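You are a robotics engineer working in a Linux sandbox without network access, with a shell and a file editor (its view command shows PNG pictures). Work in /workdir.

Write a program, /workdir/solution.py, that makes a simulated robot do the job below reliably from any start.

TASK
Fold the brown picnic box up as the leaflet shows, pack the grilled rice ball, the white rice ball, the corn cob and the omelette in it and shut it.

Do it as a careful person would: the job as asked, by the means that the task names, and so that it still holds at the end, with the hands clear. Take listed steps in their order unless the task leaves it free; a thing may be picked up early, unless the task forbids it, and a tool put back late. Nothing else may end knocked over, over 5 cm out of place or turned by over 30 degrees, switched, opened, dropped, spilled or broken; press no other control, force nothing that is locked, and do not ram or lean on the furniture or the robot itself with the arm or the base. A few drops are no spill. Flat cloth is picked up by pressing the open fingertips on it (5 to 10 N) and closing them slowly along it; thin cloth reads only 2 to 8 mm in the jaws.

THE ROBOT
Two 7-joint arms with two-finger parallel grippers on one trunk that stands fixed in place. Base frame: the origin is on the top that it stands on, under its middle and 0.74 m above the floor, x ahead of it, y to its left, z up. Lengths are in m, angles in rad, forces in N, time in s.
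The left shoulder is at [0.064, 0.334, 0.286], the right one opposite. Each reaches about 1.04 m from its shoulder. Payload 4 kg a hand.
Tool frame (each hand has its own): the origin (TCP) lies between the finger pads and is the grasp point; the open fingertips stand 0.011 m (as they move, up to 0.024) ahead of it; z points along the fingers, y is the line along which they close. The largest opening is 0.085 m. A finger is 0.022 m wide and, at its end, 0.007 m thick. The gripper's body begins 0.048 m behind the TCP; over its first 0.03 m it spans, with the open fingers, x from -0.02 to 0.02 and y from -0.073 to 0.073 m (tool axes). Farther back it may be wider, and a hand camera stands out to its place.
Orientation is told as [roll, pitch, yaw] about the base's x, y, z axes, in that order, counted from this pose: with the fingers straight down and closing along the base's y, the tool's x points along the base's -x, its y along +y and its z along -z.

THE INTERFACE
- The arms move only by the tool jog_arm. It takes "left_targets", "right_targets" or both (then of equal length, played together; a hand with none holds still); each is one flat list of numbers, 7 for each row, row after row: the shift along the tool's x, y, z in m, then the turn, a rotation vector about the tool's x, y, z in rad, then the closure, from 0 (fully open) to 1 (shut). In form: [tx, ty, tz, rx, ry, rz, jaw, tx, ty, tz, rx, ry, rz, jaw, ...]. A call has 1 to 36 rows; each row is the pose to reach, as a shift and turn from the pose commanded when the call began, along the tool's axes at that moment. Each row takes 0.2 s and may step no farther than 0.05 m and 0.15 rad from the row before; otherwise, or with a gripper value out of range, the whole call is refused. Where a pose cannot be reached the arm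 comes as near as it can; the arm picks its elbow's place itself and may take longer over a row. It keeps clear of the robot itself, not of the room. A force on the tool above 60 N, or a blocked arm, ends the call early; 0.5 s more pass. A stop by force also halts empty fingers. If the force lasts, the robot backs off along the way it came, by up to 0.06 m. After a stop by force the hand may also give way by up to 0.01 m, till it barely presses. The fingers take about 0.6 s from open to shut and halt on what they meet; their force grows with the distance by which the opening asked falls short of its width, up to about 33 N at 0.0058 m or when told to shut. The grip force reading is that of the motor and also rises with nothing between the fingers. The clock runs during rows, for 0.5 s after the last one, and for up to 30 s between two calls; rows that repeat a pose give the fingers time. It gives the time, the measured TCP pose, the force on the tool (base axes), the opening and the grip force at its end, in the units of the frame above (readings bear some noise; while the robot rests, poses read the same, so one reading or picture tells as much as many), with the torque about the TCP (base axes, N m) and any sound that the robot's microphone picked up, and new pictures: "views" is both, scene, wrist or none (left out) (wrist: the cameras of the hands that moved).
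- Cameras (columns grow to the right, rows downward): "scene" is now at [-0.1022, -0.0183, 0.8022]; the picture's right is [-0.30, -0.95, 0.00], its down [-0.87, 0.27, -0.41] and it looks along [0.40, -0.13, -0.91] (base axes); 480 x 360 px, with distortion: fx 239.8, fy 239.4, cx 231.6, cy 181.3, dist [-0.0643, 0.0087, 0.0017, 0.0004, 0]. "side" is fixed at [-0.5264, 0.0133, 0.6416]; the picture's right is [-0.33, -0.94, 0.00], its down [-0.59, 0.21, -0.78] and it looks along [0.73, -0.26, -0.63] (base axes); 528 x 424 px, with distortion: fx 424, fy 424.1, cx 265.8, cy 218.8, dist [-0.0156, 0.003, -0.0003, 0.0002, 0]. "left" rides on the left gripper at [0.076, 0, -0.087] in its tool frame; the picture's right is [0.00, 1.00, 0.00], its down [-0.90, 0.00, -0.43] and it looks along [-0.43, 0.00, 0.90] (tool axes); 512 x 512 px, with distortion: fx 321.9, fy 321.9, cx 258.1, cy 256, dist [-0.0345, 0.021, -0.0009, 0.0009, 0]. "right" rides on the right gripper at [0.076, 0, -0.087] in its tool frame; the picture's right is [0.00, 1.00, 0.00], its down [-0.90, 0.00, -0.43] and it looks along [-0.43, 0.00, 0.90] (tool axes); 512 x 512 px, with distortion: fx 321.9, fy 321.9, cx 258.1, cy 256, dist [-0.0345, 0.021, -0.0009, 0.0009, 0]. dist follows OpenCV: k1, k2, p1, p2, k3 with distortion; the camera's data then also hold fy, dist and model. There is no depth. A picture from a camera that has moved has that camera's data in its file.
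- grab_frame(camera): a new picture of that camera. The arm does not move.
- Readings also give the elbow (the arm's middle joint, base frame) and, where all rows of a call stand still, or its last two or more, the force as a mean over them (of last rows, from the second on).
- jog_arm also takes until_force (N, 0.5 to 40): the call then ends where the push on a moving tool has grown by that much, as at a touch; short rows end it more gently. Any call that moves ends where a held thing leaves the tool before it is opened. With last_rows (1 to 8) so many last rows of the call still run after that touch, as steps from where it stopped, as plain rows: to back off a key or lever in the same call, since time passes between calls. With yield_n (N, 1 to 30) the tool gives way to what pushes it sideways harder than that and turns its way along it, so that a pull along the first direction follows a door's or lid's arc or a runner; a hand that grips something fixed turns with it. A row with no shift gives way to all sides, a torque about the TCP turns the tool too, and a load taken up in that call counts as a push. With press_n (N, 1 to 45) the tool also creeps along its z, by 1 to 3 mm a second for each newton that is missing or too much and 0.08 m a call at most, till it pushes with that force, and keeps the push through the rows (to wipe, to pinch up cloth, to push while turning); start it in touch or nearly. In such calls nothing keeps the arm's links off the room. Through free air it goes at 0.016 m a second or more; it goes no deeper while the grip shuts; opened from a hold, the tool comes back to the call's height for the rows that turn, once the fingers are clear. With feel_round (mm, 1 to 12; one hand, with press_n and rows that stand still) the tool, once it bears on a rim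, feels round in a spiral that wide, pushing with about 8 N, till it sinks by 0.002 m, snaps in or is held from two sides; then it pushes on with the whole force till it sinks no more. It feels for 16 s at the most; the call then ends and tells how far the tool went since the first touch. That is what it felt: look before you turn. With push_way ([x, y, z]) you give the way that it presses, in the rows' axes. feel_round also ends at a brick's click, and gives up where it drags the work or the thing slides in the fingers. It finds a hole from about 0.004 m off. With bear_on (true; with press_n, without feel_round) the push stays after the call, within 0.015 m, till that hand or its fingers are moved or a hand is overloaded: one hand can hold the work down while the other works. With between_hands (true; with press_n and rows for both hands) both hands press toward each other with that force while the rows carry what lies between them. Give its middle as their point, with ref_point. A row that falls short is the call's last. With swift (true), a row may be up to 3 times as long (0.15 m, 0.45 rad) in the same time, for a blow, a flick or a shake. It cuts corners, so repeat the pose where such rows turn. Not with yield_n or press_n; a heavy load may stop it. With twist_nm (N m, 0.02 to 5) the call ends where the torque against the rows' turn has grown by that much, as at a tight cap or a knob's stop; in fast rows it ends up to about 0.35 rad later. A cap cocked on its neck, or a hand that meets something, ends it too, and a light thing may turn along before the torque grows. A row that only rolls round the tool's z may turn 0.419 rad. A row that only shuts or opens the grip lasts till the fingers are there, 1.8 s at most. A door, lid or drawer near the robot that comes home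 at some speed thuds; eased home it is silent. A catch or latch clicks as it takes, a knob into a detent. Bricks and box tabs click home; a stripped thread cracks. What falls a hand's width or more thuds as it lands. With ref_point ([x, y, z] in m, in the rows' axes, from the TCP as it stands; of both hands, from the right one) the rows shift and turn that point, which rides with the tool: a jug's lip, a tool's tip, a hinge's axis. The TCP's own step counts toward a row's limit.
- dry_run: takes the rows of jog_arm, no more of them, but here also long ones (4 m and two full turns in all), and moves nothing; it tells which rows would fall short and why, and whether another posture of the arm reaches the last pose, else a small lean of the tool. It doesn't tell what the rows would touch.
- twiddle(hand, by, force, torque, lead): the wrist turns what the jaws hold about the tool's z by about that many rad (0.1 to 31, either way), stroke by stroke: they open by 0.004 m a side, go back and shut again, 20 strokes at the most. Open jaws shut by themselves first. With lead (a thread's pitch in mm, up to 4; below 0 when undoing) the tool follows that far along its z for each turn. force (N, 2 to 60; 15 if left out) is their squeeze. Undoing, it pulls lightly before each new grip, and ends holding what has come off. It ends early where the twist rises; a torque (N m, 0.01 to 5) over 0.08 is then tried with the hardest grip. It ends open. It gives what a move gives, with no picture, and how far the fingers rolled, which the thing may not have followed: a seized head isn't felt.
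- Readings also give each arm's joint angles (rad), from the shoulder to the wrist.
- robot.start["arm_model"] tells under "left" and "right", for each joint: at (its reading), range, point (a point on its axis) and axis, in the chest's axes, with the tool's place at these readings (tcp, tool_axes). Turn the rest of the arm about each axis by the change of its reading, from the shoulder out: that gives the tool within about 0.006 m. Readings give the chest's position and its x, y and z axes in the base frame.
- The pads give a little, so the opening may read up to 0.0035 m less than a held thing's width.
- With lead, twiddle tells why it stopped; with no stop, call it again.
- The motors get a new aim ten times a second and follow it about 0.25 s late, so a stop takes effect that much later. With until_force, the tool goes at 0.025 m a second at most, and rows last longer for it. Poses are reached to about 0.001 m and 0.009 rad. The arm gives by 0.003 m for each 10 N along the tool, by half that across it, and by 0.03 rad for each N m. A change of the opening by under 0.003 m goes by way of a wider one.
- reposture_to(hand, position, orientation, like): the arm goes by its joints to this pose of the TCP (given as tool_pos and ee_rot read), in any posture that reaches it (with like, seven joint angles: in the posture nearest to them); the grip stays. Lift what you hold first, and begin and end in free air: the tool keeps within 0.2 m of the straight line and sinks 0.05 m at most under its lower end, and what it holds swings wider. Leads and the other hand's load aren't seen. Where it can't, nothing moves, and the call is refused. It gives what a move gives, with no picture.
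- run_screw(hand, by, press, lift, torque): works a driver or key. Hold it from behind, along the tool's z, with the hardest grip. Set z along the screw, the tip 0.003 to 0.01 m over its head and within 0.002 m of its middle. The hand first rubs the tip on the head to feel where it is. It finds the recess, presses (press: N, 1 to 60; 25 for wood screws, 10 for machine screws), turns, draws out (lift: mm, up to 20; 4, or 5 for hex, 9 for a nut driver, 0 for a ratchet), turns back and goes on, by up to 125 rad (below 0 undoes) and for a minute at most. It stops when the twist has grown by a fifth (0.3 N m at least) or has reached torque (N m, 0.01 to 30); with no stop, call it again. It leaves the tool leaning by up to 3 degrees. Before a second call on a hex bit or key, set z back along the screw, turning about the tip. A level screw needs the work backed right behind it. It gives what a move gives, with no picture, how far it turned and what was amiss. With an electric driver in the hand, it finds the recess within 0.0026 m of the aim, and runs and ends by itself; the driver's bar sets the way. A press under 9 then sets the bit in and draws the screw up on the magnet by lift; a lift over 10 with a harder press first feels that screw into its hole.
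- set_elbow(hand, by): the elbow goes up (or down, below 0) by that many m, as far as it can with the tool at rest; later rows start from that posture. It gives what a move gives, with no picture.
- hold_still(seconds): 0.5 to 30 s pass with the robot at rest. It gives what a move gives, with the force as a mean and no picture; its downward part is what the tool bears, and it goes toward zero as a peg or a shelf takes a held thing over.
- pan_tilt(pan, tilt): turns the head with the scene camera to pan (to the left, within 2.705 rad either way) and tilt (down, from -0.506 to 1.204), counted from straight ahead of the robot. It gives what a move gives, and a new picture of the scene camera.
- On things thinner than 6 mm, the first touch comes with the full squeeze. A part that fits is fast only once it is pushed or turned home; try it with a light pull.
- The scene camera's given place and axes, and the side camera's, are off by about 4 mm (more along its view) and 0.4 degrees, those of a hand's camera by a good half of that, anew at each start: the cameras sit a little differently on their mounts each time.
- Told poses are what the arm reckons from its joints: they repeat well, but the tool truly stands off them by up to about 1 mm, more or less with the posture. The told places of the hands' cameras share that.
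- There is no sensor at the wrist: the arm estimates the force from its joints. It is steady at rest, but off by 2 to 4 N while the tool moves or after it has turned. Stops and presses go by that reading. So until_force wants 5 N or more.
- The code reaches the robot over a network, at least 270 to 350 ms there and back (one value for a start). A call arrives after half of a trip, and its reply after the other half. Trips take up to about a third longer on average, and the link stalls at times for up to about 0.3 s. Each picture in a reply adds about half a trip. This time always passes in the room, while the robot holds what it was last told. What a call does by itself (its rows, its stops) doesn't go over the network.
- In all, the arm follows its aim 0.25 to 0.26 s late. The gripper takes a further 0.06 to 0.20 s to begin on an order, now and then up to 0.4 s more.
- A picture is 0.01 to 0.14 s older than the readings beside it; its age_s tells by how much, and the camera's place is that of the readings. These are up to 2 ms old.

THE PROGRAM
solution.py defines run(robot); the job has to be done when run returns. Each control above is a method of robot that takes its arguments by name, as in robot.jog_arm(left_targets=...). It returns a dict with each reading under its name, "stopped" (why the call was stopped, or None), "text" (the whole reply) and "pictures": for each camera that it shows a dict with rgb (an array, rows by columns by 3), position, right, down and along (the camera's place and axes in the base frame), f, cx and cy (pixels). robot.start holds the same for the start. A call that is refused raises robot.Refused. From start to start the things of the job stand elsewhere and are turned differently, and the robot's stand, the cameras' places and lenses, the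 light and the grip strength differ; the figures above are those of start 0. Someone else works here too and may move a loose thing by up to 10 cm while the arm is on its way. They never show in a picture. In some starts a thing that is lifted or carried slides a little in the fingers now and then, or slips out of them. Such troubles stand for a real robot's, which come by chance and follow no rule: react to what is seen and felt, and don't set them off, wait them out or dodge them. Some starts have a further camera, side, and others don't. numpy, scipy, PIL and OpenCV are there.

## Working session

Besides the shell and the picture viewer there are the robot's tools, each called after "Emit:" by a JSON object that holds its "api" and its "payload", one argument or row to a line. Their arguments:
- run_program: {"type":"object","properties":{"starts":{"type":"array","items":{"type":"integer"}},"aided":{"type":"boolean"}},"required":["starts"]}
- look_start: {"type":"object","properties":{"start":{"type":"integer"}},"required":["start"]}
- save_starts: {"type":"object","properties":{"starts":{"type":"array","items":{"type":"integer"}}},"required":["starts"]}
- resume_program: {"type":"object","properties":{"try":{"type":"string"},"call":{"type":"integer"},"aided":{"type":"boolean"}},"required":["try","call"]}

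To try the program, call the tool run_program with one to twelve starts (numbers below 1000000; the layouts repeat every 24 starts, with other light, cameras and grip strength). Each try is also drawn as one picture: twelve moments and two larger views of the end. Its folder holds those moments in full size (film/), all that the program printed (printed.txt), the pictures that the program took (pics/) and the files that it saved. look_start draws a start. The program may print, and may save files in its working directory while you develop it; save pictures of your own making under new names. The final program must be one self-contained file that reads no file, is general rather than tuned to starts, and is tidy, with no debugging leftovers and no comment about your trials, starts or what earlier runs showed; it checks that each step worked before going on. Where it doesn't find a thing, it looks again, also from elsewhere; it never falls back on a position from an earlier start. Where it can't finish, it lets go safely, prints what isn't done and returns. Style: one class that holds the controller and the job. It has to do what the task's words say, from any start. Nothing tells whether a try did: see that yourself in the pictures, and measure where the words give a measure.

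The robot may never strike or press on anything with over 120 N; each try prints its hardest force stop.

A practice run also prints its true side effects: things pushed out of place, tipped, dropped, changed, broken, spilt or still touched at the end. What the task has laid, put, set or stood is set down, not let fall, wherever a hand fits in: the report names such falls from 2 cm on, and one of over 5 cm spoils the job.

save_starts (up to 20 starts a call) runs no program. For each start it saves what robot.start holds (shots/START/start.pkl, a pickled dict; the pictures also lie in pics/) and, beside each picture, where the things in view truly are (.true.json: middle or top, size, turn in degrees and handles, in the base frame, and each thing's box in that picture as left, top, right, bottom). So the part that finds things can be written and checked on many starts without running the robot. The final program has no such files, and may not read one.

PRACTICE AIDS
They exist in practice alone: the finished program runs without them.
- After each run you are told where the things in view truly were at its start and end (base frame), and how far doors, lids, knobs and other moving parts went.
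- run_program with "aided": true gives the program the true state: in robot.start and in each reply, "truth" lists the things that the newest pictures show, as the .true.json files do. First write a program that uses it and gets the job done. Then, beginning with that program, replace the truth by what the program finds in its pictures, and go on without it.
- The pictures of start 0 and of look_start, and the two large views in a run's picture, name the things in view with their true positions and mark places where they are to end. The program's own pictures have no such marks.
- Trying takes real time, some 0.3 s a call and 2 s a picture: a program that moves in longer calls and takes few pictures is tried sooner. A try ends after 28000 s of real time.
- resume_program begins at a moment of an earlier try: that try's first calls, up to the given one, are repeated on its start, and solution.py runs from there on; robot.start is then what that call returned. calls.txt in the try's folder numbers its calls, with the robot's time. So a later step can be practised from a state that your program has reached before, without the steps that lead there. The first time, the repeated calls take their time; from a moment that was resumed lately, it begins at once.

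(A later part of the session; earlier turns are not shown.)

Emit:
{"api": "resume_program", "payload": {
  "try": "045_start5",
  "call": 146,
  "aided": true
}}

```text
start 5: the program ran to its end; ended at 447 s after 104 calls; force stops 0; side effects: none; picture: runs/048_start5/film.png
truly, at the start (base frame, m): brown picnic box middle [0.32, -0.366, 0.002], turned 67.0 degrees; grilled rice ball middle [0.591, -0.538, 0.025], turned 5.0 degrees; brown picnic box inside top [0.318, -0.365, 0.003], turned 67.0 degrees; white rice ball middle [0.662, -0.392, 0.025], turned -33.0 degrees; corn cob middle [0.626, -0.469, 0.026], turned -25.0 degrees; omelette middle [0.693, -0.322, 0.023], turned -19.0 degrees; leaflet middle [0.484, -0.069, 0.133], turned -47.0 degrees; brown picnic box inner wall middle [0.476, -0.431, 0.002], turned to -0.0 degrees (shut 90.0, open 0.0); brown picnic box wall top middle [0.45, -0.42, 0.002], turned to -0.0 degrees (shut 90.0, open 0.0); brown picnic box left front ear middle [0.38, -0.513, 0.002], turned to -0.0 degrees (shut 90.0, open 0.0); brown picnic box front wall middle [0.423, -0.409, 0.002], turned to -0.0 degrees (shut 90.0, open 0.0); pale serving board middle [0.642, -0.433, 0.006], turned -25.0 degrees; brown picnic box left side middle [0.276, -0.469, 0.002], turned to 0.0 degrees (shut 90.0, open 0.0); brown picnic box right front ear middle [0.467, -0.306, 0.002], turned to -0.0 degrees (shut 90.0, open 0.0); brown picnic box right side middle [0.363, -0.262, 0.002], turned to 0.0 degrees (shut 90.0, open 0.0); brown picnic box left back ear middle [0.173, -0.426, 0.002], turned to 0.0 degrees (shut 90.0, open 0.0)
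truly, at the end (base frame, m): brown picnic box middle [0.321, -0.296, 0.002], turned 43.0 degrees; grilled rice ball middle [0.591, -0.538, 0.025], turned 5.0 degrees; brown picnic box inside top [0.32, -0.295, 0.003], turned 43.0 degrees; white rice ball middle [0.662, -0.392, 0.025], turned -33.0 degrees; corn cob middle [0.626, -0.469, 0.026], turned -25.0 degrees; omelette middle [0.693, -0.322, 0.023], turned -19.0 degrees; brown picnic box inner wall middle [0.395, -0.374, 0.06], turned to 42.9 degrees (shut 90.0, open 0.0); brown picnic box wall top middle [0.407, -0.387, 0.039], turned to 50.8 degrees (shut 90.0, open 0.0); brown picnic box front wall middle [0.394, -0.373, 0.018], turned to 41.2 degrees (shut 90.0, open 0.0); brown picnic box right front ear middle [0.419, -0.317, 0.026], turned to 90.0 degrees (shut 90.0, open 0.0); brown picnic box left front ear middle [0.337, -0.395, 0.026], turned to 89.8 degrees (shut 90.0, open 0.0); brown picnic box right back ear middle [0.306, -0.196, 0.026], turned to 89.2 degrees (shut 90.0, open 0.0); brown picnic box left back ear middle [0.222, -0.274, 0.026], turned to 89.5 degrees (shut 90.0, open 0.0); brown picnic box back wall middle [0.244, -0.214, 0.002], turned to 0.0 degrees (shut 90.0, open 0.0); brown picnic box right side middle [0.384, -0.237, 0.027], turned to 91.4 degrees (shut 90.0, open 0.0); brown picnic box left side middle [0.259, -0.355, 0.027], turned to 91.4 degrees (shut 90.0, open 0.0)
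truly, parts that move: brown picnic box inner wall turns from 90 (shut) to 0 (open) degrees: -0 at the start, -0.3 to 75.3 on the way, 42.9 at the end; brown picnic box wall top turns from 90 (shut) to 0 (open) degrees: -0 at the start, -0.4 to 91.4 on the way, 50.8 at the end; brown picnic box left front ear turns from 90 (shut) to 0 (open) degrees: -0 at the start, -0 to 90.1 on the way, 89.8 at the end; brown picnic box front wall turns from 90 (shut) to 0 (open) degrees: -0 at the start, -0 to 90.5 on the way, 41.2 at the end; brown picnic box left side turns from 90 (shut) to 0 (open) degrees: 0 at the start, 0 to 91.9 on the way, 91.4 at the end; brown picnic box right front ear turns from 90 (shut) to 0 (open) degrees: -0 at the start, -0 to 90.4 on the way, 90 at the end; brown picnic box right side turns from 90 (shut) to 0 (open) degrees: 0 at the start, 0 to 91.4 on the way, 91.4 at the end; brown picnic box left back ear turns from 90 (shut) to 0 (open) degrees: 0 at the start, 0 to 89.7 on the way, 89.5 at the end
  14 [  -0. -133.   83.] F [ 5. -4.  3.] [ 6. -2. 36.] w0.0 (-0.1,2.1,0.1) front=49 inner=11 lbe=90 lfe=90 ls=92 ridge=32 rbe=89 rfe=90 rs=90
  15 [  0. -88.  91.] F [ 6. -4.  3.] [ 6. -2. 36.] w0.0 (-0.1,2.1,0.1) front=85 inner=6 ridge=22
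  16 [  0. -72.  79.] F [ 5. -7.  4.] [ 6. -2. 36.] w0.0 (-0.2,2.1,0.1) front=90 inner=11 ridge=37
  17 [  1. -54.  59.] F [ 5. -5.  6.] [ 7. -2. 36.] w0.0 (-0.2,2.1,0.1) inner=17 ridge=70
  18 [  0. -34.  53.] F [ 4. -4.  6.] [ 7. -2. 36.] w0.0 (-0.2,2.1,0.1) inner=22 ridge=74
  19 [ -0. -38.  41.] F [ 4. -1.  6.] [ 7. -2. 35.] w0.0 (-0.2,2.0,0.1) front=86 ridge=91
  20 [ -1. -49.  35.] F [4. 6. 5.] [ 6. -3. 36.] w0.0 (-0.1,2.0,0.1) inner=44 ridge=89
  21 [ -0. -58.  32.] F [5. 6. 2.] [ 6. -3. 35.] w0.0 (-0.3,1.6,0.1) inner=66
  22 [ -1. -62.  34.] F [ 6. 15.  6.] [ 6. -6. 34.] w0.0 (-0.3,-0.3,0.1) inner=74
  23 [ -1. -63.  35.] F [ 6. 23. 10.] [  5. -14.  29.] w0.0 (-0.0,-4.7,0.1) 
  24 [ -0. -61.  27.] F [ 4. 28. 32.] [  5. -16.  29.] w0.0 (-0.2,-5.0,0.1) 
  25 [ -0. -53.  20.] F [ 3. -0.  3.] [  4. -15.  29.] w0.0 (-0.0,-4.8,0.0) inner=68 ridge=86
  26 [ -0. -54.  78.] F [ 5. -1.  2.] [  4. -14.  29.] w0.0 (0.0,-4.6,0.1) front=51 inner=43 ridge=51
  27 [  1. -83.  77.] F [ 4. -1.  2.] [  5. -12.  30.] w0.0 (-0.3,-4.0,0.2) front=44
  28 [  0. -83.  54.] F [ 7. -1.  4.] [  4. -11.  30.] w0.0 (-0.2,-3.8,0.2) front=29 inner=58 ridge=69
  29 [ -0. -83.  87.] F [ 6. -1.  1.] [  4. -11.  30.] w0.0 (0.0,-3.5,0.1) front=40 inner=43 ridge=51
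#104 front 0.4 r(0,-214)z(-0.2,-0.1)x(-0.0,-1.0) l(0,70)z(0.0,-0.3)x(1.0,-0.0) -> front=41 inner=43 ridge=51 drift(2.9,6.5,0.2) (321.3,-295.7,43.3)
BAD front
```

```bash
cd /workdir; ls; wc -l src/*.py
```

```text
an.py
armmodel.txt
cam.py
core.py
e1.py
e2.py
e3.py
e4.py
e5.py
e6.py
e7.py
e8.py
e9.py
e9_shut.py
ea.py
er.py
lay.py
lay.txt
lib.py
mk
mont.py
pics
plot.py
pt.py
room.py
runs
sh.py
shots
sim.py
solution.py
src
src_old
start0
t1.py
t2.py
t3.py
t4.py
t5.py
tr.py
v
xlib.py
  281 src/a_head.py
  281 src/b_strokes.py
  393 src/c_ctrl.py
   48 src/d_look.py
  132 src/dev.py
  317 src/e_job.py
 1452 total
```

```bash
cd /workdir; cat src/a_head.py src/b_strokes.py
```

```text
"""Fold a flat card blank into a picnic box, pack four foods in it and shut it.

One hand holds the box down while the other works a crease. Card springs back, so each crease is
folded well past square. Every stroke is planned against a model of the robot and its surroundings,
the box is shifted when a stroke is out of reach, and each result is measured in the cameras.

Box frame: origin on the table under the middle of the floor, x to the right side, y to the lid.
"""
import itertools
from collections import namedtuple

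import cv2
import numpy as np
from scipy import ndimage, optimize, sparse
from scipy.spatial.transform import Rotation

HANDS = ("left", "right")
CAMERAS = ("scene",) + HANDS
OTHER = {"left": "right", "right": "left"}
EX, EY, EZ = np.eye(3)
FINGERS_DOWN = np.diag([-1.0, 1.0, -1.0])
MAX_OPENING = 0.085

# Spheres (x, y, z, radius; tool frame) that cover a hand. The first four are the finger pads.
FINGER_SHUT = np.array([[0, .003, .013, .012], [0, .006, -.008, .015], [0, .018, -.034, .022], [0, .038, -.063, .027]])
FINGER_OPEN = np.array([[0, .046, .000, .012], [0, .049, -.021, .015], [0, .055, -.047, .022], [0, .050, -.080, .027]])
HAND_BODY = np.array([[0, 0, -.075, .033], [0, 0, -.12, .042], [0, 0, -.16, .042], [0, 0, -.205, .042],
                      [0, 0, -.255, .05], [.079, 0, -.1, .028], [-.04, 0, -.102, .028],
                      [.066, .025, -.155, .027], [.066, -.025, -.155, .027]])
PADS = 4
# Spheres (fraction of the link, radius) along the upper arm and the forearm.
UPPER_ARM = np.array([[.2, .062], [.36, .052], [.52, .052], [.68, .052], [.84, .06], [1, .068]])
FOREARM = np.array([[.2, .06], [.4, .05], [.6, .045], [.8, .05], [1, .056]])
JOINT_LEVER = np.array([.6, .7, .45, .5, .3, .33, .12])

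# Panels of the blank: parent, a point of the crease, the way out from it, and the flat outline (mm).
CARD, WALL, LID = 0.0032, 0.0509, 0.163
Panel = namedtuple("Panel", "parent hinge out outline")


def _panels():
    def whole(half):
        return half + [(-x, y) for x, y in half[::-1]]

    table = {
        "floor": (None, (0, 0), (1, 0), whole([(86.6, -86.6), (86.6, 86.6)])),
        "front": ("floor", (0, -86.6), (0, -1), whole([(87, -137.7), (87, -86.6)])),
        "ridge": ("front", (0, -137.7), (0, -1), whole([(84, -144.5), (84, -137.7)])),
        "inner": ("ridge", (0, -144.5), (0, -1), whole([(82, -195), (84, -144.5)])),
        "back": ("floor", (0, 86.6), (0, 1), whole([(87, 86.6), (87, 137.5)])),
        "lid": ("back", (0, 137.5), (0, 1), whole([(82, 137.5), (82, 300.5)])),
        "flap": ("lid", (0, 300.5), (0, 1), whole([(78, 300.5), (67, 343)])),
    }
    for name, s in (("right", 1), ("left", -1)):
        for part, parent, hinge, out, outline in (
                ("side", "floor", (86.6, 0), (1, 0), [(86.6, -83.3), (138, -83.3), (138, 83.3), (86.6, 83.3)]),
                ("front ear", name + " side", (113, -83.3), (0, -1),
                 [(90, -143), (126, -143), (136.5, -120), (136.5, -83.3), (90, -83.3)]),
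                ("back ear", name + " side", (113, 83.3), (0, 1),
                 [(90, 83.3), (136.5, 83.3), (136.5, 120), (126, 141.5), (90, 141.5)]),
                ("wing", "lid", (82, 233), (1, 0),
                 [(82, 142), (96, 146), (112, 164), (125, 190), (125, 277), (82, 294)])):
            table[f"{name} {part}"] = (parent, (s * hinge[0], hinge[1]), (s * out[0], out[1]),
                                       [(s * x, y) for x, y in outline][::s])
    return {name: Panel(parent, np.array([hinge[0] / 1000, hinge[1] / 1000, CARD / 2]), np.array([*out, 0.0]),
                        np.array([[x / 1000, y / 1000, CARD / 2] for x, y in outline]))
            for name, (parent, hinge, out, outline) in table.items()}


PANELS = _panels()
TABLE_HALF = np.array([0.35, 0.6])
CHART = np.linspace(-0.8, 0.8, 321, dtype=np.float32)
FLOOR_FEET = np.array([[x, y, -1] for x in (-.07, .07) for y in (-.08, .11)])
LID_FEET = np.array([[x, .28, -1] for x in (-.07, .07)])
LATTICE = np.array([0.014, 0.014, 4])
LEAFLET_SLOPE = 60.5
MARGIN = 0.006
ARM_MARGIN = 0.02
BOX_MARGIN = 0.015
HOVER = 0.085
TIP_HALF = np.array([0.011, 0.004])
LEANS = (0, -14, 14, -27, 27, -40, 40)
EAR_PINCH = 0.004
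HOLD_FORCE, CREASE_FORCE, TAB_FORCE, DRAG_FORCE = 38, 28, 18, 10
WRIST_TORQUE, WRIST_LEVER = 7.0, 0.33
DWELL = 6
FOOD_SQUEEZE = 0.004
ARM_GIVE = np.array([0.0007, 0.0007, 0.00033])
CARRY_HEIGHT = 0.082
EASY_COST = 1.5
MAX_SETBACKS = 4

SIDES = ("right side", "left side")
EARS = ("right front ear", "left front ear", "right back ear", "left back ear")
FOODS = ("grilled rice ball", "white rice ball", "corn cob", "omelette")
# The stages come in this order; the steps within a stage may come in any.
STAGES = (SIDES, EARS, ("front",), ("right wing", "left wing", "flap"), ("back",), FOODS, ("lid",))
SLOTS = np.array([[x, y, CARD] for y in (.037, -.033) for x in (-.038, .038)])

# A stroke is a chain of tool poses with the opening at each and the rows that each leg takes at least.
Stroke = namedtuple("Stroke", "poses openings rows penalty")
# A move is a stroke given to a hand, with the joint angles and covering spheres at each pose.
Move = namedtuple("Move", "hand stroke joints spheres cost")
# A recipe has the strokes that fold a panel and those that hold the box meanwhile, the points that the card sweeps,
# the crease angles that result, the direction in which the hands should be in line and the pose where the holder joins.
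Recipe = namedtuple("Recipe", "works holds swept result along joined")
Plan = namedtuple("Plan", "cost work hold")
# A food's frame lies under its middle; the outline is given in that frame.
Food = namedtuple("Food", "frame outline height")


class Trouble(Exception):
    """A step could not be carried out."""


class NoWay(Trouble):
    """An arm has no clear way to where it should go; nothing has moved."""


def turn(axis, degrees):
    return Rotation.from_rotvec(np.asarray(axis, float) * np.radians(degrees)).as_matrix()


def pose(position=(0, 0, 0), axes=np.eye(3)):
    matrix = np.eye(4)
    matrix[:3, :3], matrix[:3, 3] = axes, position
    return matrix


def flat_pose(x, y, yaw):
    return pose((x, y, 0), turn(EZ, yaw))


def yaw_of(frame):
    return np.degrees(np.arctan2(frame[1, 0], frame[0, 0]))


def place_of(frame):
    return np.array([*frame[:2, 3], yaw_of(frame)])


def place_near(frame, place):
    """The place of a frame, with its yaw counted within half a turn of that of another place."""
    return np.array([*frame[:2, 3], place[2] + wrapped(yaw_of(frame) - place[2])])


def shift_and_turn(first, last):
    """The shift and the rotation vector that lead from one pose to another, in the axes of the first."""
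    leg = np.linalg.inv(first) @ last
    return np.concatenate([leg[:3, 3], Rotation.from_matrix(leg[:3, :3]).as_rotvec()])


def camera_frame(picture):
    return pose(picture["position"], np.array([picture[axis] for axis in ("right", "down", "along")]).T)


def placed(frame, points):
    return np.asarray(points) @ frame[:3, :3].T + frame[:3, 3]


def unit(vectors):
    return vectors / np.maximum(np.linalg.norm(vectors, axis=-1, keepdims=True), 1e-9)


def wrapped(degrees):
    return (degrees + 180) % 360 - 180


def panel_frames(angles):
    """The transform that takes each panel from the flat blank to its place at these crease angles."""
    frames = {"floor": np.eye(4)}
    for name, panel in PANELS.items():
        if panel.parent:
            axes = turn(np.cross(panel.out, EZ), angles.get(name, 0))
            frames[name] = frames[panel.parent] @ pose(panel.hinge - axes @ panel.hinge, axes)
    return frames


def block(frame, low, high):
    """An obstacle that fills the span between two corners of a frame."""
    low, high = np.asarray(low, float), np.asarray(high, float)
    return frame @ pose((low + high) / 2), (high - low) / 2


def panel_blocks(box, angles, names=PANELS):
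    frames = panel_frames(angles)
    return [block(box @ frames[name], PANELS[name].outline.min(0) - EZ * CARD / 2,
                  PANELS[name].outline.max(0) + EZ * CARD / 2) for name in names]


def post_blocks():
    """The post that carries the scene camera, with its foot and its head."""
    base = np.eye(4)
    return [block(base, (-.042, -.042, 0), (.042, .042, .07)), block(base, (-.1, -.03, .03), (.075, .03, .1)),
            block(base, (-.25, -.09, .7), (-.07, .09, .9)),
            block(pose((0, 0, .06), turn(EY, -13)), (-.016, -.016, 0), (.016, .016, .72))]


def food_block(food, frame=np.eye(4)):
    middle, size, yaw = cv2.minAreaRect(food.outline.astype(np.float32))
    return frame @ food.frame @ pose((*middle, food.height / 2), turn(EZ, yaw)), np.array([*size, food.height]) / 2


def along_outline(outline, spacing):
    """Evenly spread points of an outline."""
    return np.concatenate([np.linspace(a, b, int(np.linalg.norm(b - a) / spacing) + 1, endpoint=False)
                           for a, b in zip(outline, np.roll(outline, -1, 0))])


def card_points(states):
    """Points on the edges of all panels in these states of the box."""
    return np.unique(np.concatenate([placed(frame, along_outline(PANELS[name].outline, .03)) for angles in states
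                                     for name, frame in panel_frames(angles).items()]).round(3), axis=0)


def block_gap(spheres, blocks):
    """The least gap between each set of spheres (..., n, 4) and the blocks."""
    flat = spheres.reshape(-1, 4).astype(np.float32).T
    least = np.full(flat.shape[1], 9, np.float32)
    for frame, half in blocks:
        axes = frame[:3, :3].T
        local = axes.astype(np.float32) @ flat[:3] - (axes @ frame[:3, 3]).astype(np.float32)[:, None]
        beyond = np.maximum(np.abs(local) - half.astype(np.float32)[:, None], 0)
        least = np.minimum(least, (beyond * beyond).sum(0))
    return (np.sqrt(least) - flat[3]).reshape(spheres.shape[:-1]).min(-1)


def sphere_gap(spheres, others):
    """The least gap between each set of spheres (..., n, 4) and all the other spheres."""
    a, b = spheres.reshape(-1, 4).astype(np.float32), others.reshape(-1, 4).astype(np.float32)
    squared = (a[:, :3] ** 2).sum(1)[:, None] + (b[:, :3] ** 2).sum(1) - 2 * a[:, :3] @ b[:, :3].T
    gaps = (np.sqrt(np.maximum(squared, 0)) - b[:, 3]).min(1) - a[:, 3]
    return gaps.reshape(spheres.shape[:-1]).min(-1)


def cheapest_ways(tolls, start):
    """The cost of reaching each cell of a lattice from the start, and the cell before it; the last axis is a ring."""
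    index = np.arange(tolls.size).reshape(tolls.shape)
    links = []
    for step in list(itertools.product((-1, 0, 1), repeat=3))[:13]:
        costs = (tolls + np.roll(tolls, step, (0, 1, 2))) * np.linalg.norm(step) / 2
        links.append([values[np.isfinite(costs)] for values in (costs, index, np.roll(index, step, (0, 1, 2)))])
    costs, firsts, lasts = map(np.concatenate, zip(*links))
    return sparse.csgraph.dijkstra(sparse.csr_matrix((costs, (firsts, lasts)), (tolls.size, tolls.size)), False,
                                   index[start], return_predecessors=True)


def crowding(gap):
    """What it costs to pass an obstacle at this gap."""
    return 30 * np.maximum(0.03 - gap, 0)


def worth(plans):
    """How good a place of the box is, given the plans that it allows."""
    return sum(max(4 - plan.cost, 1) for plan in plans.values())


def tip_reach(opening):
    """How far the fingertips stand ahead of the TCP."""
    return np.sqrt(0.0575 ** 2 - (opening / 2 - 0.0057) ** 2) - 0.0332


def hand_spheres(tools, openings):
    share = np.broadcast_to(openings, tools.shape[:-2])[..., None, None] / MAX_OPENING
    finger = FINGER_SHUT + share * (FINGER_OPEN - FINGER_SHUT)
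    fingers = np.repeat(finger, 2, axis=-2)
    fingers[..., 1::2, 1] *= -1
    local = np.concatenate([fingers, np.broadcast_to(HAND_BODY, tools.shape[:-2] + HAND_BODY.shape)], -2)
    local[..., :3] = local[..., :3] @ np.swapaxes(tools[..., :3, :3], -1, -2) + tools[..., None, :3, 3]
    return local


def link_spheres(points):
    """Spheres along the upper arm and the forearm, from the joint points (n, 7, 3)."""
    parts = []
    for first, last, cover in ((1, 3, UPPER_ARM), (3, 5, FOREARM)):
        middles = points[:, None, first] + cover[:, :1] * (points[:, None, last] - points[:, None, first])
        parts.append(np.concatenate([middles, np.broadcast_to(cover[:, 1:], middles.shape[:2] + (1,))], -1))
    return np.concatenate(parts, 1)


def stroke(keys, penalty=0.0):
    """A stroke from (place of the middle of the fingertips, tool axes, opening, rows) for each pose."""
    return Stroke(np.array([pose(tip - axes[:, 2] * tip_reach(opening), axes) for tip, axes, opening, _ in keys]),
                  np.array([key[2] for key in keys], float), np.array([key[3] for key in keys]), penalty)


def attitude(out, spin, lean):
    """Fingers down and closing along out, spun about the vertical, then leant about out."""
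    return turn(out, lean) @ turn(EZ, np.degrees(np.arctan2(out[1], out[0])) - 90 + spin) @ FINGERS_DOWN


def tip_extent(axes, direction):
    """How far the end of the shut fingers spreads from its middle in this direction."""
    return np.abs(direction @ axes[:, :2]) @ TIP_HALF


def on_face(radius, degrees):
    """Outward distance and height of a point on the outer face of a panel folded by so much."""
    c, s = np.cos(np.radians(degrees)), np.sin(np.radians(degrees))
    return np.array([radius * c + CARD / 2 * s, radius * s + CARD / 2 * (1 - c)])


def edge_lift(length):
    """The way (outward distance, height, rows) of a fingertip that raises a flat panel by its edge.

    The finger presses on the edge and takes it half way up by friction, then takes it again lower down.
    """
    def along_arc(*keys):
        return [(*(on_face(length, degrees) - [press, drop]), rows) for degrees, press, drop, rows in keys]

    return ([(length + .008, HOVER, 1), (length + .008, .005, 1), (length + .006, -.002, 2)]
            + along_arc((0, .015, .002, 4), (0, .015, 0, 1), (20, .016, 0, 6), (45, .016, .002, 5))
            + [(length + .004, .025, 3), (length + .006, .003, 3)]
            + along_arc((20, .010, .014, 3), (45, .009, .014, 4), (70, .004, .015, 4)))


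def crease_way(length):
    """The way of a fingertip that raises a flat panel and presses it right over, to spring back square."""
    radius = length - .012
    over = [(*on_face(radius, degrees), 3) for degrees in (95, 125, 150, 170)]
    return edge_lift(length) + over + [(*on_face(radius, 135), 3), (0, radius, 3), (.008, HOVER, 4)]


def side_way():
    """The way that creases a side wall, then eases it back so that its ears will swing clear of the floor."""
    return crease_way(.0514)[:-1] + [(.008, .062, 2), (-.038, .062, 2), (-.038, .038, 2), (-.018, .038, 3),
                                     (-.018, .038, 2), (-.03, .04, 2), (-.03, HOVER, 2)]


def front_way():
    """The way of a fingertip that raises the front wall by the inner wall and rolls that over the ears.

    It then pushes the inner wall home and presses on the ridge, so that the tabs take in their slots.
    """
    length = .1085
    way = [(length + .008, HOVER, 1), (length + .008, .005, 1), (length + .006, -.002, 2), (length - .01, -.002, 4)]
    way += [(*on_face(length - press, degrees), rows)
            for degrees, press, rows in ((0, .01, 1), (10, .011, 6), (25, .011, 5), (42, .01, 5))]
    way += [(length - .004, .055, 3), (length + .007, .035, 2), (length + .007, .003, 3)]
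    way += [(*(on_face(length - press, degrees) - [0, .016]), 4)
            for degrees, press in ((10, .009), (30, .009), (52, .008), (72, .008))]
    way += [(*(on_face(.037, degrees) + [0, .052]), 4) for degrees in (110, 145)]
    way += [(-.046, .056, 3), (-.066, .049, 3), (-.061, .038, 3), (-.048, .033, 3), (-.037, .031, 3), (-.027, .031, 3),
            (-.018, .031, 3), (-.018, .016, 4)]
    return way + [(-.04, .018, 3), (-.04, .075, 3), (-.015, .075, 2), (-.015, .052, 4), (-.015, HOVER, 3)]


def crease_strokes(name, way, places, rolls=(4, 16)):
    """Strokes that take the sharp, narrow side of the shut fingers along a way across a crease."""
    panel = PANELS[name]
    strokes = []
    for place, spin, lean, roll in itertools.product(places, (90, 270), LEANS, rolls):
        axes = turn(np.cross(panel.out, EZ), roll) @ attitude(panel.out, spin, lean)
        origin = (panel.hinge * [1, 1, 0] + np.abs(np.cross(EZ, panel.out)) * place
                  + TIP_HALF[0] * axes[:, 0] * np.sign(axes[:, 0] @ panel.out) + EZ * TIP_HALF[1] * abs(axes[2, 1]))
        strokes.append(stroke([(origin + panel.out * u + EZ * z, axes, 0, rows) for u, z, rows in way],
                              (lean / 50) ** 2 + 4 * abs(place) + abs(roll) / 100))
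    return strokes


def ear_strokes(name):
    """Strokes that sweep an ear round with one finger and pinch it flat onto its side wall."""
    ear, side = PANELS[name], PANELS[PANELS[name].parent]
    # Outward place of the sweeping finger's pad, place of its near edge past the crease, height, opening, roll, rows.
    # The finger pushes low down and far from the crease, or the wall would tip and the ear dig in.
    way = [(.060, .024, .1, 0, 0, 1), (.060, .024, .036, 0, 0, 3), (.030, .034, .036, 0, 6, 2),
           (.008, .045, .035, .008, 12, 2), (-.012, .042, .035, .024, 14, 2), (-.028, .024, .036, .042, 10, 2),
           (-.032, .000, .038, .046, 3, 3), (-.028, -.022, .038, .036, 0, 3), (-.018, -.033, .038, .023, 0, 3),
           (-.007, -.038, .038, EAR_PINCH, 0, 3), (-.007, -.038, .038, EAR_PINCH, 0, 3),
           (-.030, -.030, .038, .030, 0, 4), (-.034, -.012, .038, .034, 0, 3), (-.034, .000, .046, .034, 0, 3),
           (-.034, .000, .06, .044, 0, 2), (-.034, .000, .1, .044, 0, 2)]
    strokes = []
    for spin, lean in itertools.product((0, 180), LEANS):
        half_width = TIP_HALF[0] * (1 + abs(np.sin(np.radians(lean)))) / np.cos(np.radians(lean))
        keys = []
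        for a, b, z, opening, roll, rows in way:
            axes = turn(np.cross(EZ, side.out), roll) @ attitude(side.out, spin, lean)
            pad = side.hinge + side.out * a + EZ * z + ear.out * (abs(ear.hinge[1]) + b + half_width)
            across = axes[:, 1] * np.sign(axes[:, 1] @ side.out)
            keys.append((pad + across * opening / 2 + axes[:, 2] * .014, axes, opening, rows))
        strokes.append(stroke(keys, (lean / 45) ** 2))
    return strokes


def grip_strokes(walls, penalty=0.0):
    """Strokes that take hold of one of these upright walls from above."""
    strokes = []
    for name, place, spin, lean in itertools.product(walls, (0, -.045, .045), (0, 180), LEANS):
        wall = PANELS[name]
        axes = attitude(wall.out, spin, lean)
        middle = wall.hinge - wall.out * (.0034 if name == "front" else 0)
        spot = middle + np.cross(EZ, wall.out) * place + EZ * .04 + axes[:, 2] * .014
        strokes.append(stroke([(spot + EZ * z, axes, opening, 3) for z, opening in ((.06, .04), (0, .04), (0, 0))],
                              penalty + (lean / 45) ** 2))
    return strokes


def carrying(grip, shifts):
    """A stroke that takes hold as the given one does, moves the box by the shifts and lets go again."""
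    poses, openings, rows, penalty = grip
    return Stroke(np.concatenate([poses, np.array(shifts) @ poses[-1], shifts[-1] @ poses[::-1]]),
                  np.concatenate([openings, np.full(len(shifts), openings[-1]), openings[::-1]]),
                  np.concatenate([rows, np.full(len(shifts), 4), rows[::-1]]), penalty)


def leaning_attitudes(tilts, spins):
    """Tool axes with the fingers down or tilted all round, each with its tilt."""
    return [(turn(turn(EZ, bearing)[0], tilt) @ turn(EZ, spin) @ FINGERS_DOWN, tilt) for tilt in tilts
            for bearing in (range(0, 360, 30) if tilt else [0]) for spin in spins]


def press_strokes(spots):
    """Strokes that set the shut fingertips down on the card at one of the spots (x, y, penalty)."""
    return [stroke([(np.array([x, y, z + tip_extent(axes, EZ)]), axes, 0, 3) for z in (HOVER, CARD)],
                   penalty + (tilt / 65) ** 2)
            for axes, tilt in leaning_attitudes((0, 18, 33, 48), range(0, 360, 45)) for x, y, penalty in spots]


def clear_of_card(strokes, states, but=(), gap=0.005):
    """The strokes that touch no raised panel but those named, in any of these states of the box."""
    names = [name for name in PANELS if name not in but]
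    covers = hand_spheres(np.array([s.poses for s in strokes]), np.array([s.openings for s in strokes]))
    raised = [b for angles in states for b in panel_blocks(np.eye(4), angles, names) if b[0][2, 3] > 2 * CARD]
    return [s for s, room in zip(strokes, block_gap(covers, raised).min(1)) if room > gap]


def on_lid(back, lid, radius=LID):
    """Outward distance from the back crease and height of a point on the lid's outer face."""
    return WALL * np.array([np.cos(np.radians(back)), np.sin(np.radians(back))]) + on_face(radius, back + lid)


def raise_strokes():
    """Strokes that take the upright flap and draw the back wall up by it, with the lid kept taut."""
    # Angle of the back wall, stretch, lift and opening.
    way = ([(0, 0, .06, .05), (0, 0, 0, .05), (0, 0, 0, 0)] + [(back, .003, 0, 0) for back in (12, 25, 38, 52, 66, 79, 92)]
           + [(74, 0, 0, 0), (56, 0, 0, 0), (56, 0, 0, .07), (56, 0, .06, .07)])
    strokes = []
    for place, spin, lean, first_roll in itertools.product((0, -.03, .03), (0, 180), LEANS, (0, 20)):
        keys = []
        for back, stretch, lift, opening in way:
            tilt = turn(EX, first_roll + (26 - first_roll) * back / 92)
            axes = tilt @ attitude(EY, spin, lean)
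            crease = PANELS["back"].hinge + EX * place + turn(EX, back) @ EY * (WALL + LID + stretch)
            keys.append((crease + tilt @ EZ * .031 + axes[:, 2] * .014 + EZ * lift, axes, opening, 3))
        strokes.append(stroke(keys, (lean / 45) ** 2))
    return strokes


def shut_way(back, lid):
    """The way of a fingertip that lowers the lid from these angles, then goes round it and tucks the flap in."""
    way = [(*(on_lid(back, lid) + [.025, z]), 3) for z in (.05, -.012 if back + lid < 100 else .012)]
    way += [(*on_lid(*(at if sum(at[:2]) > back + lid else (back, lid, .148))), 4)
            for at in ((0, 0), (62, 4, .146), (77, 9, .14), (88, 18, .132), (92, 32, .128), (92, 46, .13),
                       (92, 58, .134), (91, 70, .14))]
    return way + [(-.14, .125, 3), (-.205, .125, 3), (-.205, .075, 4), (-.175, .075, 5), (-.177, .058, 5),
                  (-.195, .061, 3), (-.2, .125, 3)]


def lid_strokes():
    """Strokes that take over the lowered lid with the shut fingertips and press it home."""
    way = [(90, 69, .045), (90, 69, 0), (94, 77, 0), (95, 85, -.004)]
    strokes = []
    for (axes, tilt), x in itertools.product(leaning_attitudes((18, 33, 48), range(0, 360, 45)), (0, -.04, .04)):
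        if axes[1, 2] < 0.01:
            keys = [(np.array([x, *on_lid(back, lid, .06)]) + EY * PANELS["back"].hinge[1] + EZ * lift
                     - turn(EX, back + lid)[:, 2] * tip_extent(axes, turn(EX, back + lid)[:, 2]), axes, 0, 4)
                    for back, lid, lift in way]
            strokes.append(stroke(keys, (tilt / 65) ** 2 + 4 * abs(x)))
    return strokes


def swept(states):
    """The points of the card that are off the table in these states."""
    points = card_points(states)
    return points[points[:, 2] > 2 * CARD]


def recipe(name, angles):
    """How to fold this panel of a box that stands at these crease angles."""
    s = -1 if name.startswith("left") else 1
    along, touched = np.cross(EZ, PANELS[name].out), [name]
    if name == "lid":
        works = crease_strokes("back", shut_way(angles["back"], angles.get("lid", 0)), (0,), (0,))
        states = [{**angles, "back": back, "lid": lid, "flap": 88} for back, lid in ((60, 0), (90, 0), (90, 45), (90, 90))]
        return Recipe(works, lid_strokes(), swept(states), states[-1], 0 * along, 9)
    if name == "back":
        holds = [grip for wall in SIDES + ("front",) for grip in wall_grips(wall, angles, 0 if wall == "front" else .7)]
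        states = [{**angles, "back": back, "flap": flap} for back, flap in ((18, 90), (60, 50), (90, 20), (35, 60))]
        holds = clear_of_card(holds, states[2:3], but=SIDES + EARS + ("front", "ridge", "inner"))
        return Recipe(raise_strokes(), holds, swept(states), states[-1], 0 * along, 0)
    if name in SIDES:
        touched += [ear for ear in EARS if PANELS[ear].parent == name]
        works = crease_strokes(name, side_way(), (0, -.035, .035, -.065, .065))
        spots = [(s * x, y, 0) for x in (-.055, -.01) for y in (-.07, -.035, 0, .035, .07)]
        passing = [{name: 45}, {name: 100}, {name: 140}, {**dict.fromkeys(touched, -43), name: 84}]
    elif name in EARS:
        touched, along = [name, PANELS[name].parent], 0 * along
        works = ear_strokes(name)
        spots = [(s * x, y, 0) for x in (-.035, .01) for y in (-.17, -.115, -.04, .04, .115, .19)]
        passing = [{name: 0}, {name: 45}, {name: 135}, dict.fromkeys(touched, 90)]
    elif name == "front":
        touched = EARS[:2]
        works = crease_strokes(name, front_way(), (0, -.018, .018, -.036, .036), (4,))
        spots = [(x, y, 0) for x in (-.036, -.018, 0, .018, .036) for y in (.04, .055, .07)]
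        passing = [{name: 30}, {name: 60}, {name: 100, "ridge": 30, "inner": 30}, {name: 90, "ridge": 90, "inner": 90}]
    elif name == "flap":
        works = crease_strokes(name, crease_way(.0425), (0, -.02, .02))
        spots = [(x, y, 0) for x in (-.02, 0, .02) for y in (.15, .19, .225)]
        passing = [{name: 45}, {name: 170}, {name: 103}]
    else:
        works = crease_strokes(name, crease_way(.043), (0, -.028, .028))
        spots = [(s * x, y, 0) for x in (-.06, -.035, -.01) for y in (.18, .205, .233, .261)]
        passing = [{name: 45}, {name: 170}, {name: 103}]
    states = [{**angles, **state} for state in passing]
    return Recipe(clear_of_card(works, [angles], touched), clear_of_card(press_strokes(spots), [angles] + states),
                  np.concatenate([swept(states), LID_FEET if PANELS[name].parent == "lid" else FLOOR_FEET]),
                  states[-1], along, 0)


def wall_grips(wall, angles, penalty=0.0):
    """The grips on a wall that keep clear of the rest of the box."""
    parts = ("front", "ridge", "inner") + EARS[:2] if wall == "front" else (wall,)
    return clear_of_card(grip_strokes([wall], penalty), [angles], parts)


def food_grips(food, lean):
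    """Strokes in a food's frame that close on it where it is narrowest, so that it will not turn in the jaws."""
    ways = np.arange(0, 360, 3)
    spread = food.outline @ [np.cos(np.radians(ways)), np.sin(np.radians(ways))]
    widths = np.ptp(spread, axis=0)
    steady = widths < np.minimum(ndimage.minimum_filter1d(widths, 17, mode="wrap") + .0012, widths.min() + .006)
    taken = []
    for i in np.argsort(widths):
        if steady[i] and all(abs(wrapped(ways[i] - ways[k])) > 28 for k in taken):
            taken.append(i)
    strokes = []
    for i in taken:
        way = turn(EZ, ways[i])[:, 0]
        axes, wide = attitude(way, 0, lean), min(widths[i] + .022, MAX_OPENING)
        spot = (way * (spread[:, i].max() - widths[i] / 2) + axes[:, 2] * [.009, .009, 0]
                + EZ * max(.008, .004 + tip_extent(axes, EZ)))
        strokes.append(stroke([(spot + EZ * .09, axes, wide, 1), (spot, axes, wide, 5),
                               (spot, axes, widths[i] - FOOD_SQUEEZE, 4)], (lean / 40) ** 2))
    return strokes


def packing(grip, start, goal, bulge):
    """A stroke that takes a food with this grip from its start to the goal, on a way that bulges sideways."""
    first, leg = place_of(start), place_of(goal) - place_of(start)
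    leg[2] = wrapped(leg[2])
    aside = np.cross(EZ, leg * [1, 1, 0]) * bulge
    lift = pose(EZ * (CARRY_HEIGHT - .008))
    carried = [lift @ flat_pose(*(first + share * leg + np.sin(np.pi * share) * aside)) for share in np.linspace(0, 1, 8)]
    held, loose = grip.openings[-1], grip.openings[-1] + FOOD_SQUEEZE + .009
    frames = np.array(carried + [pose(EZ * .015) @ goal, goal, goal, pose(EZ * .09) @ goal])
    return Stroke(np.concatenate([start @ grip.poses, frames @ grip.poses[-1]]),
                  np.concatenate([grip.openings, [held] * 10, [loose] * 2]),
                  np.concatenate([grip.rows, [5] + [2] * 7 + [4, 3, 3, 4]]),
                  grip.penalty + abs(bulge) + abs(leg[2]) / 500)
```

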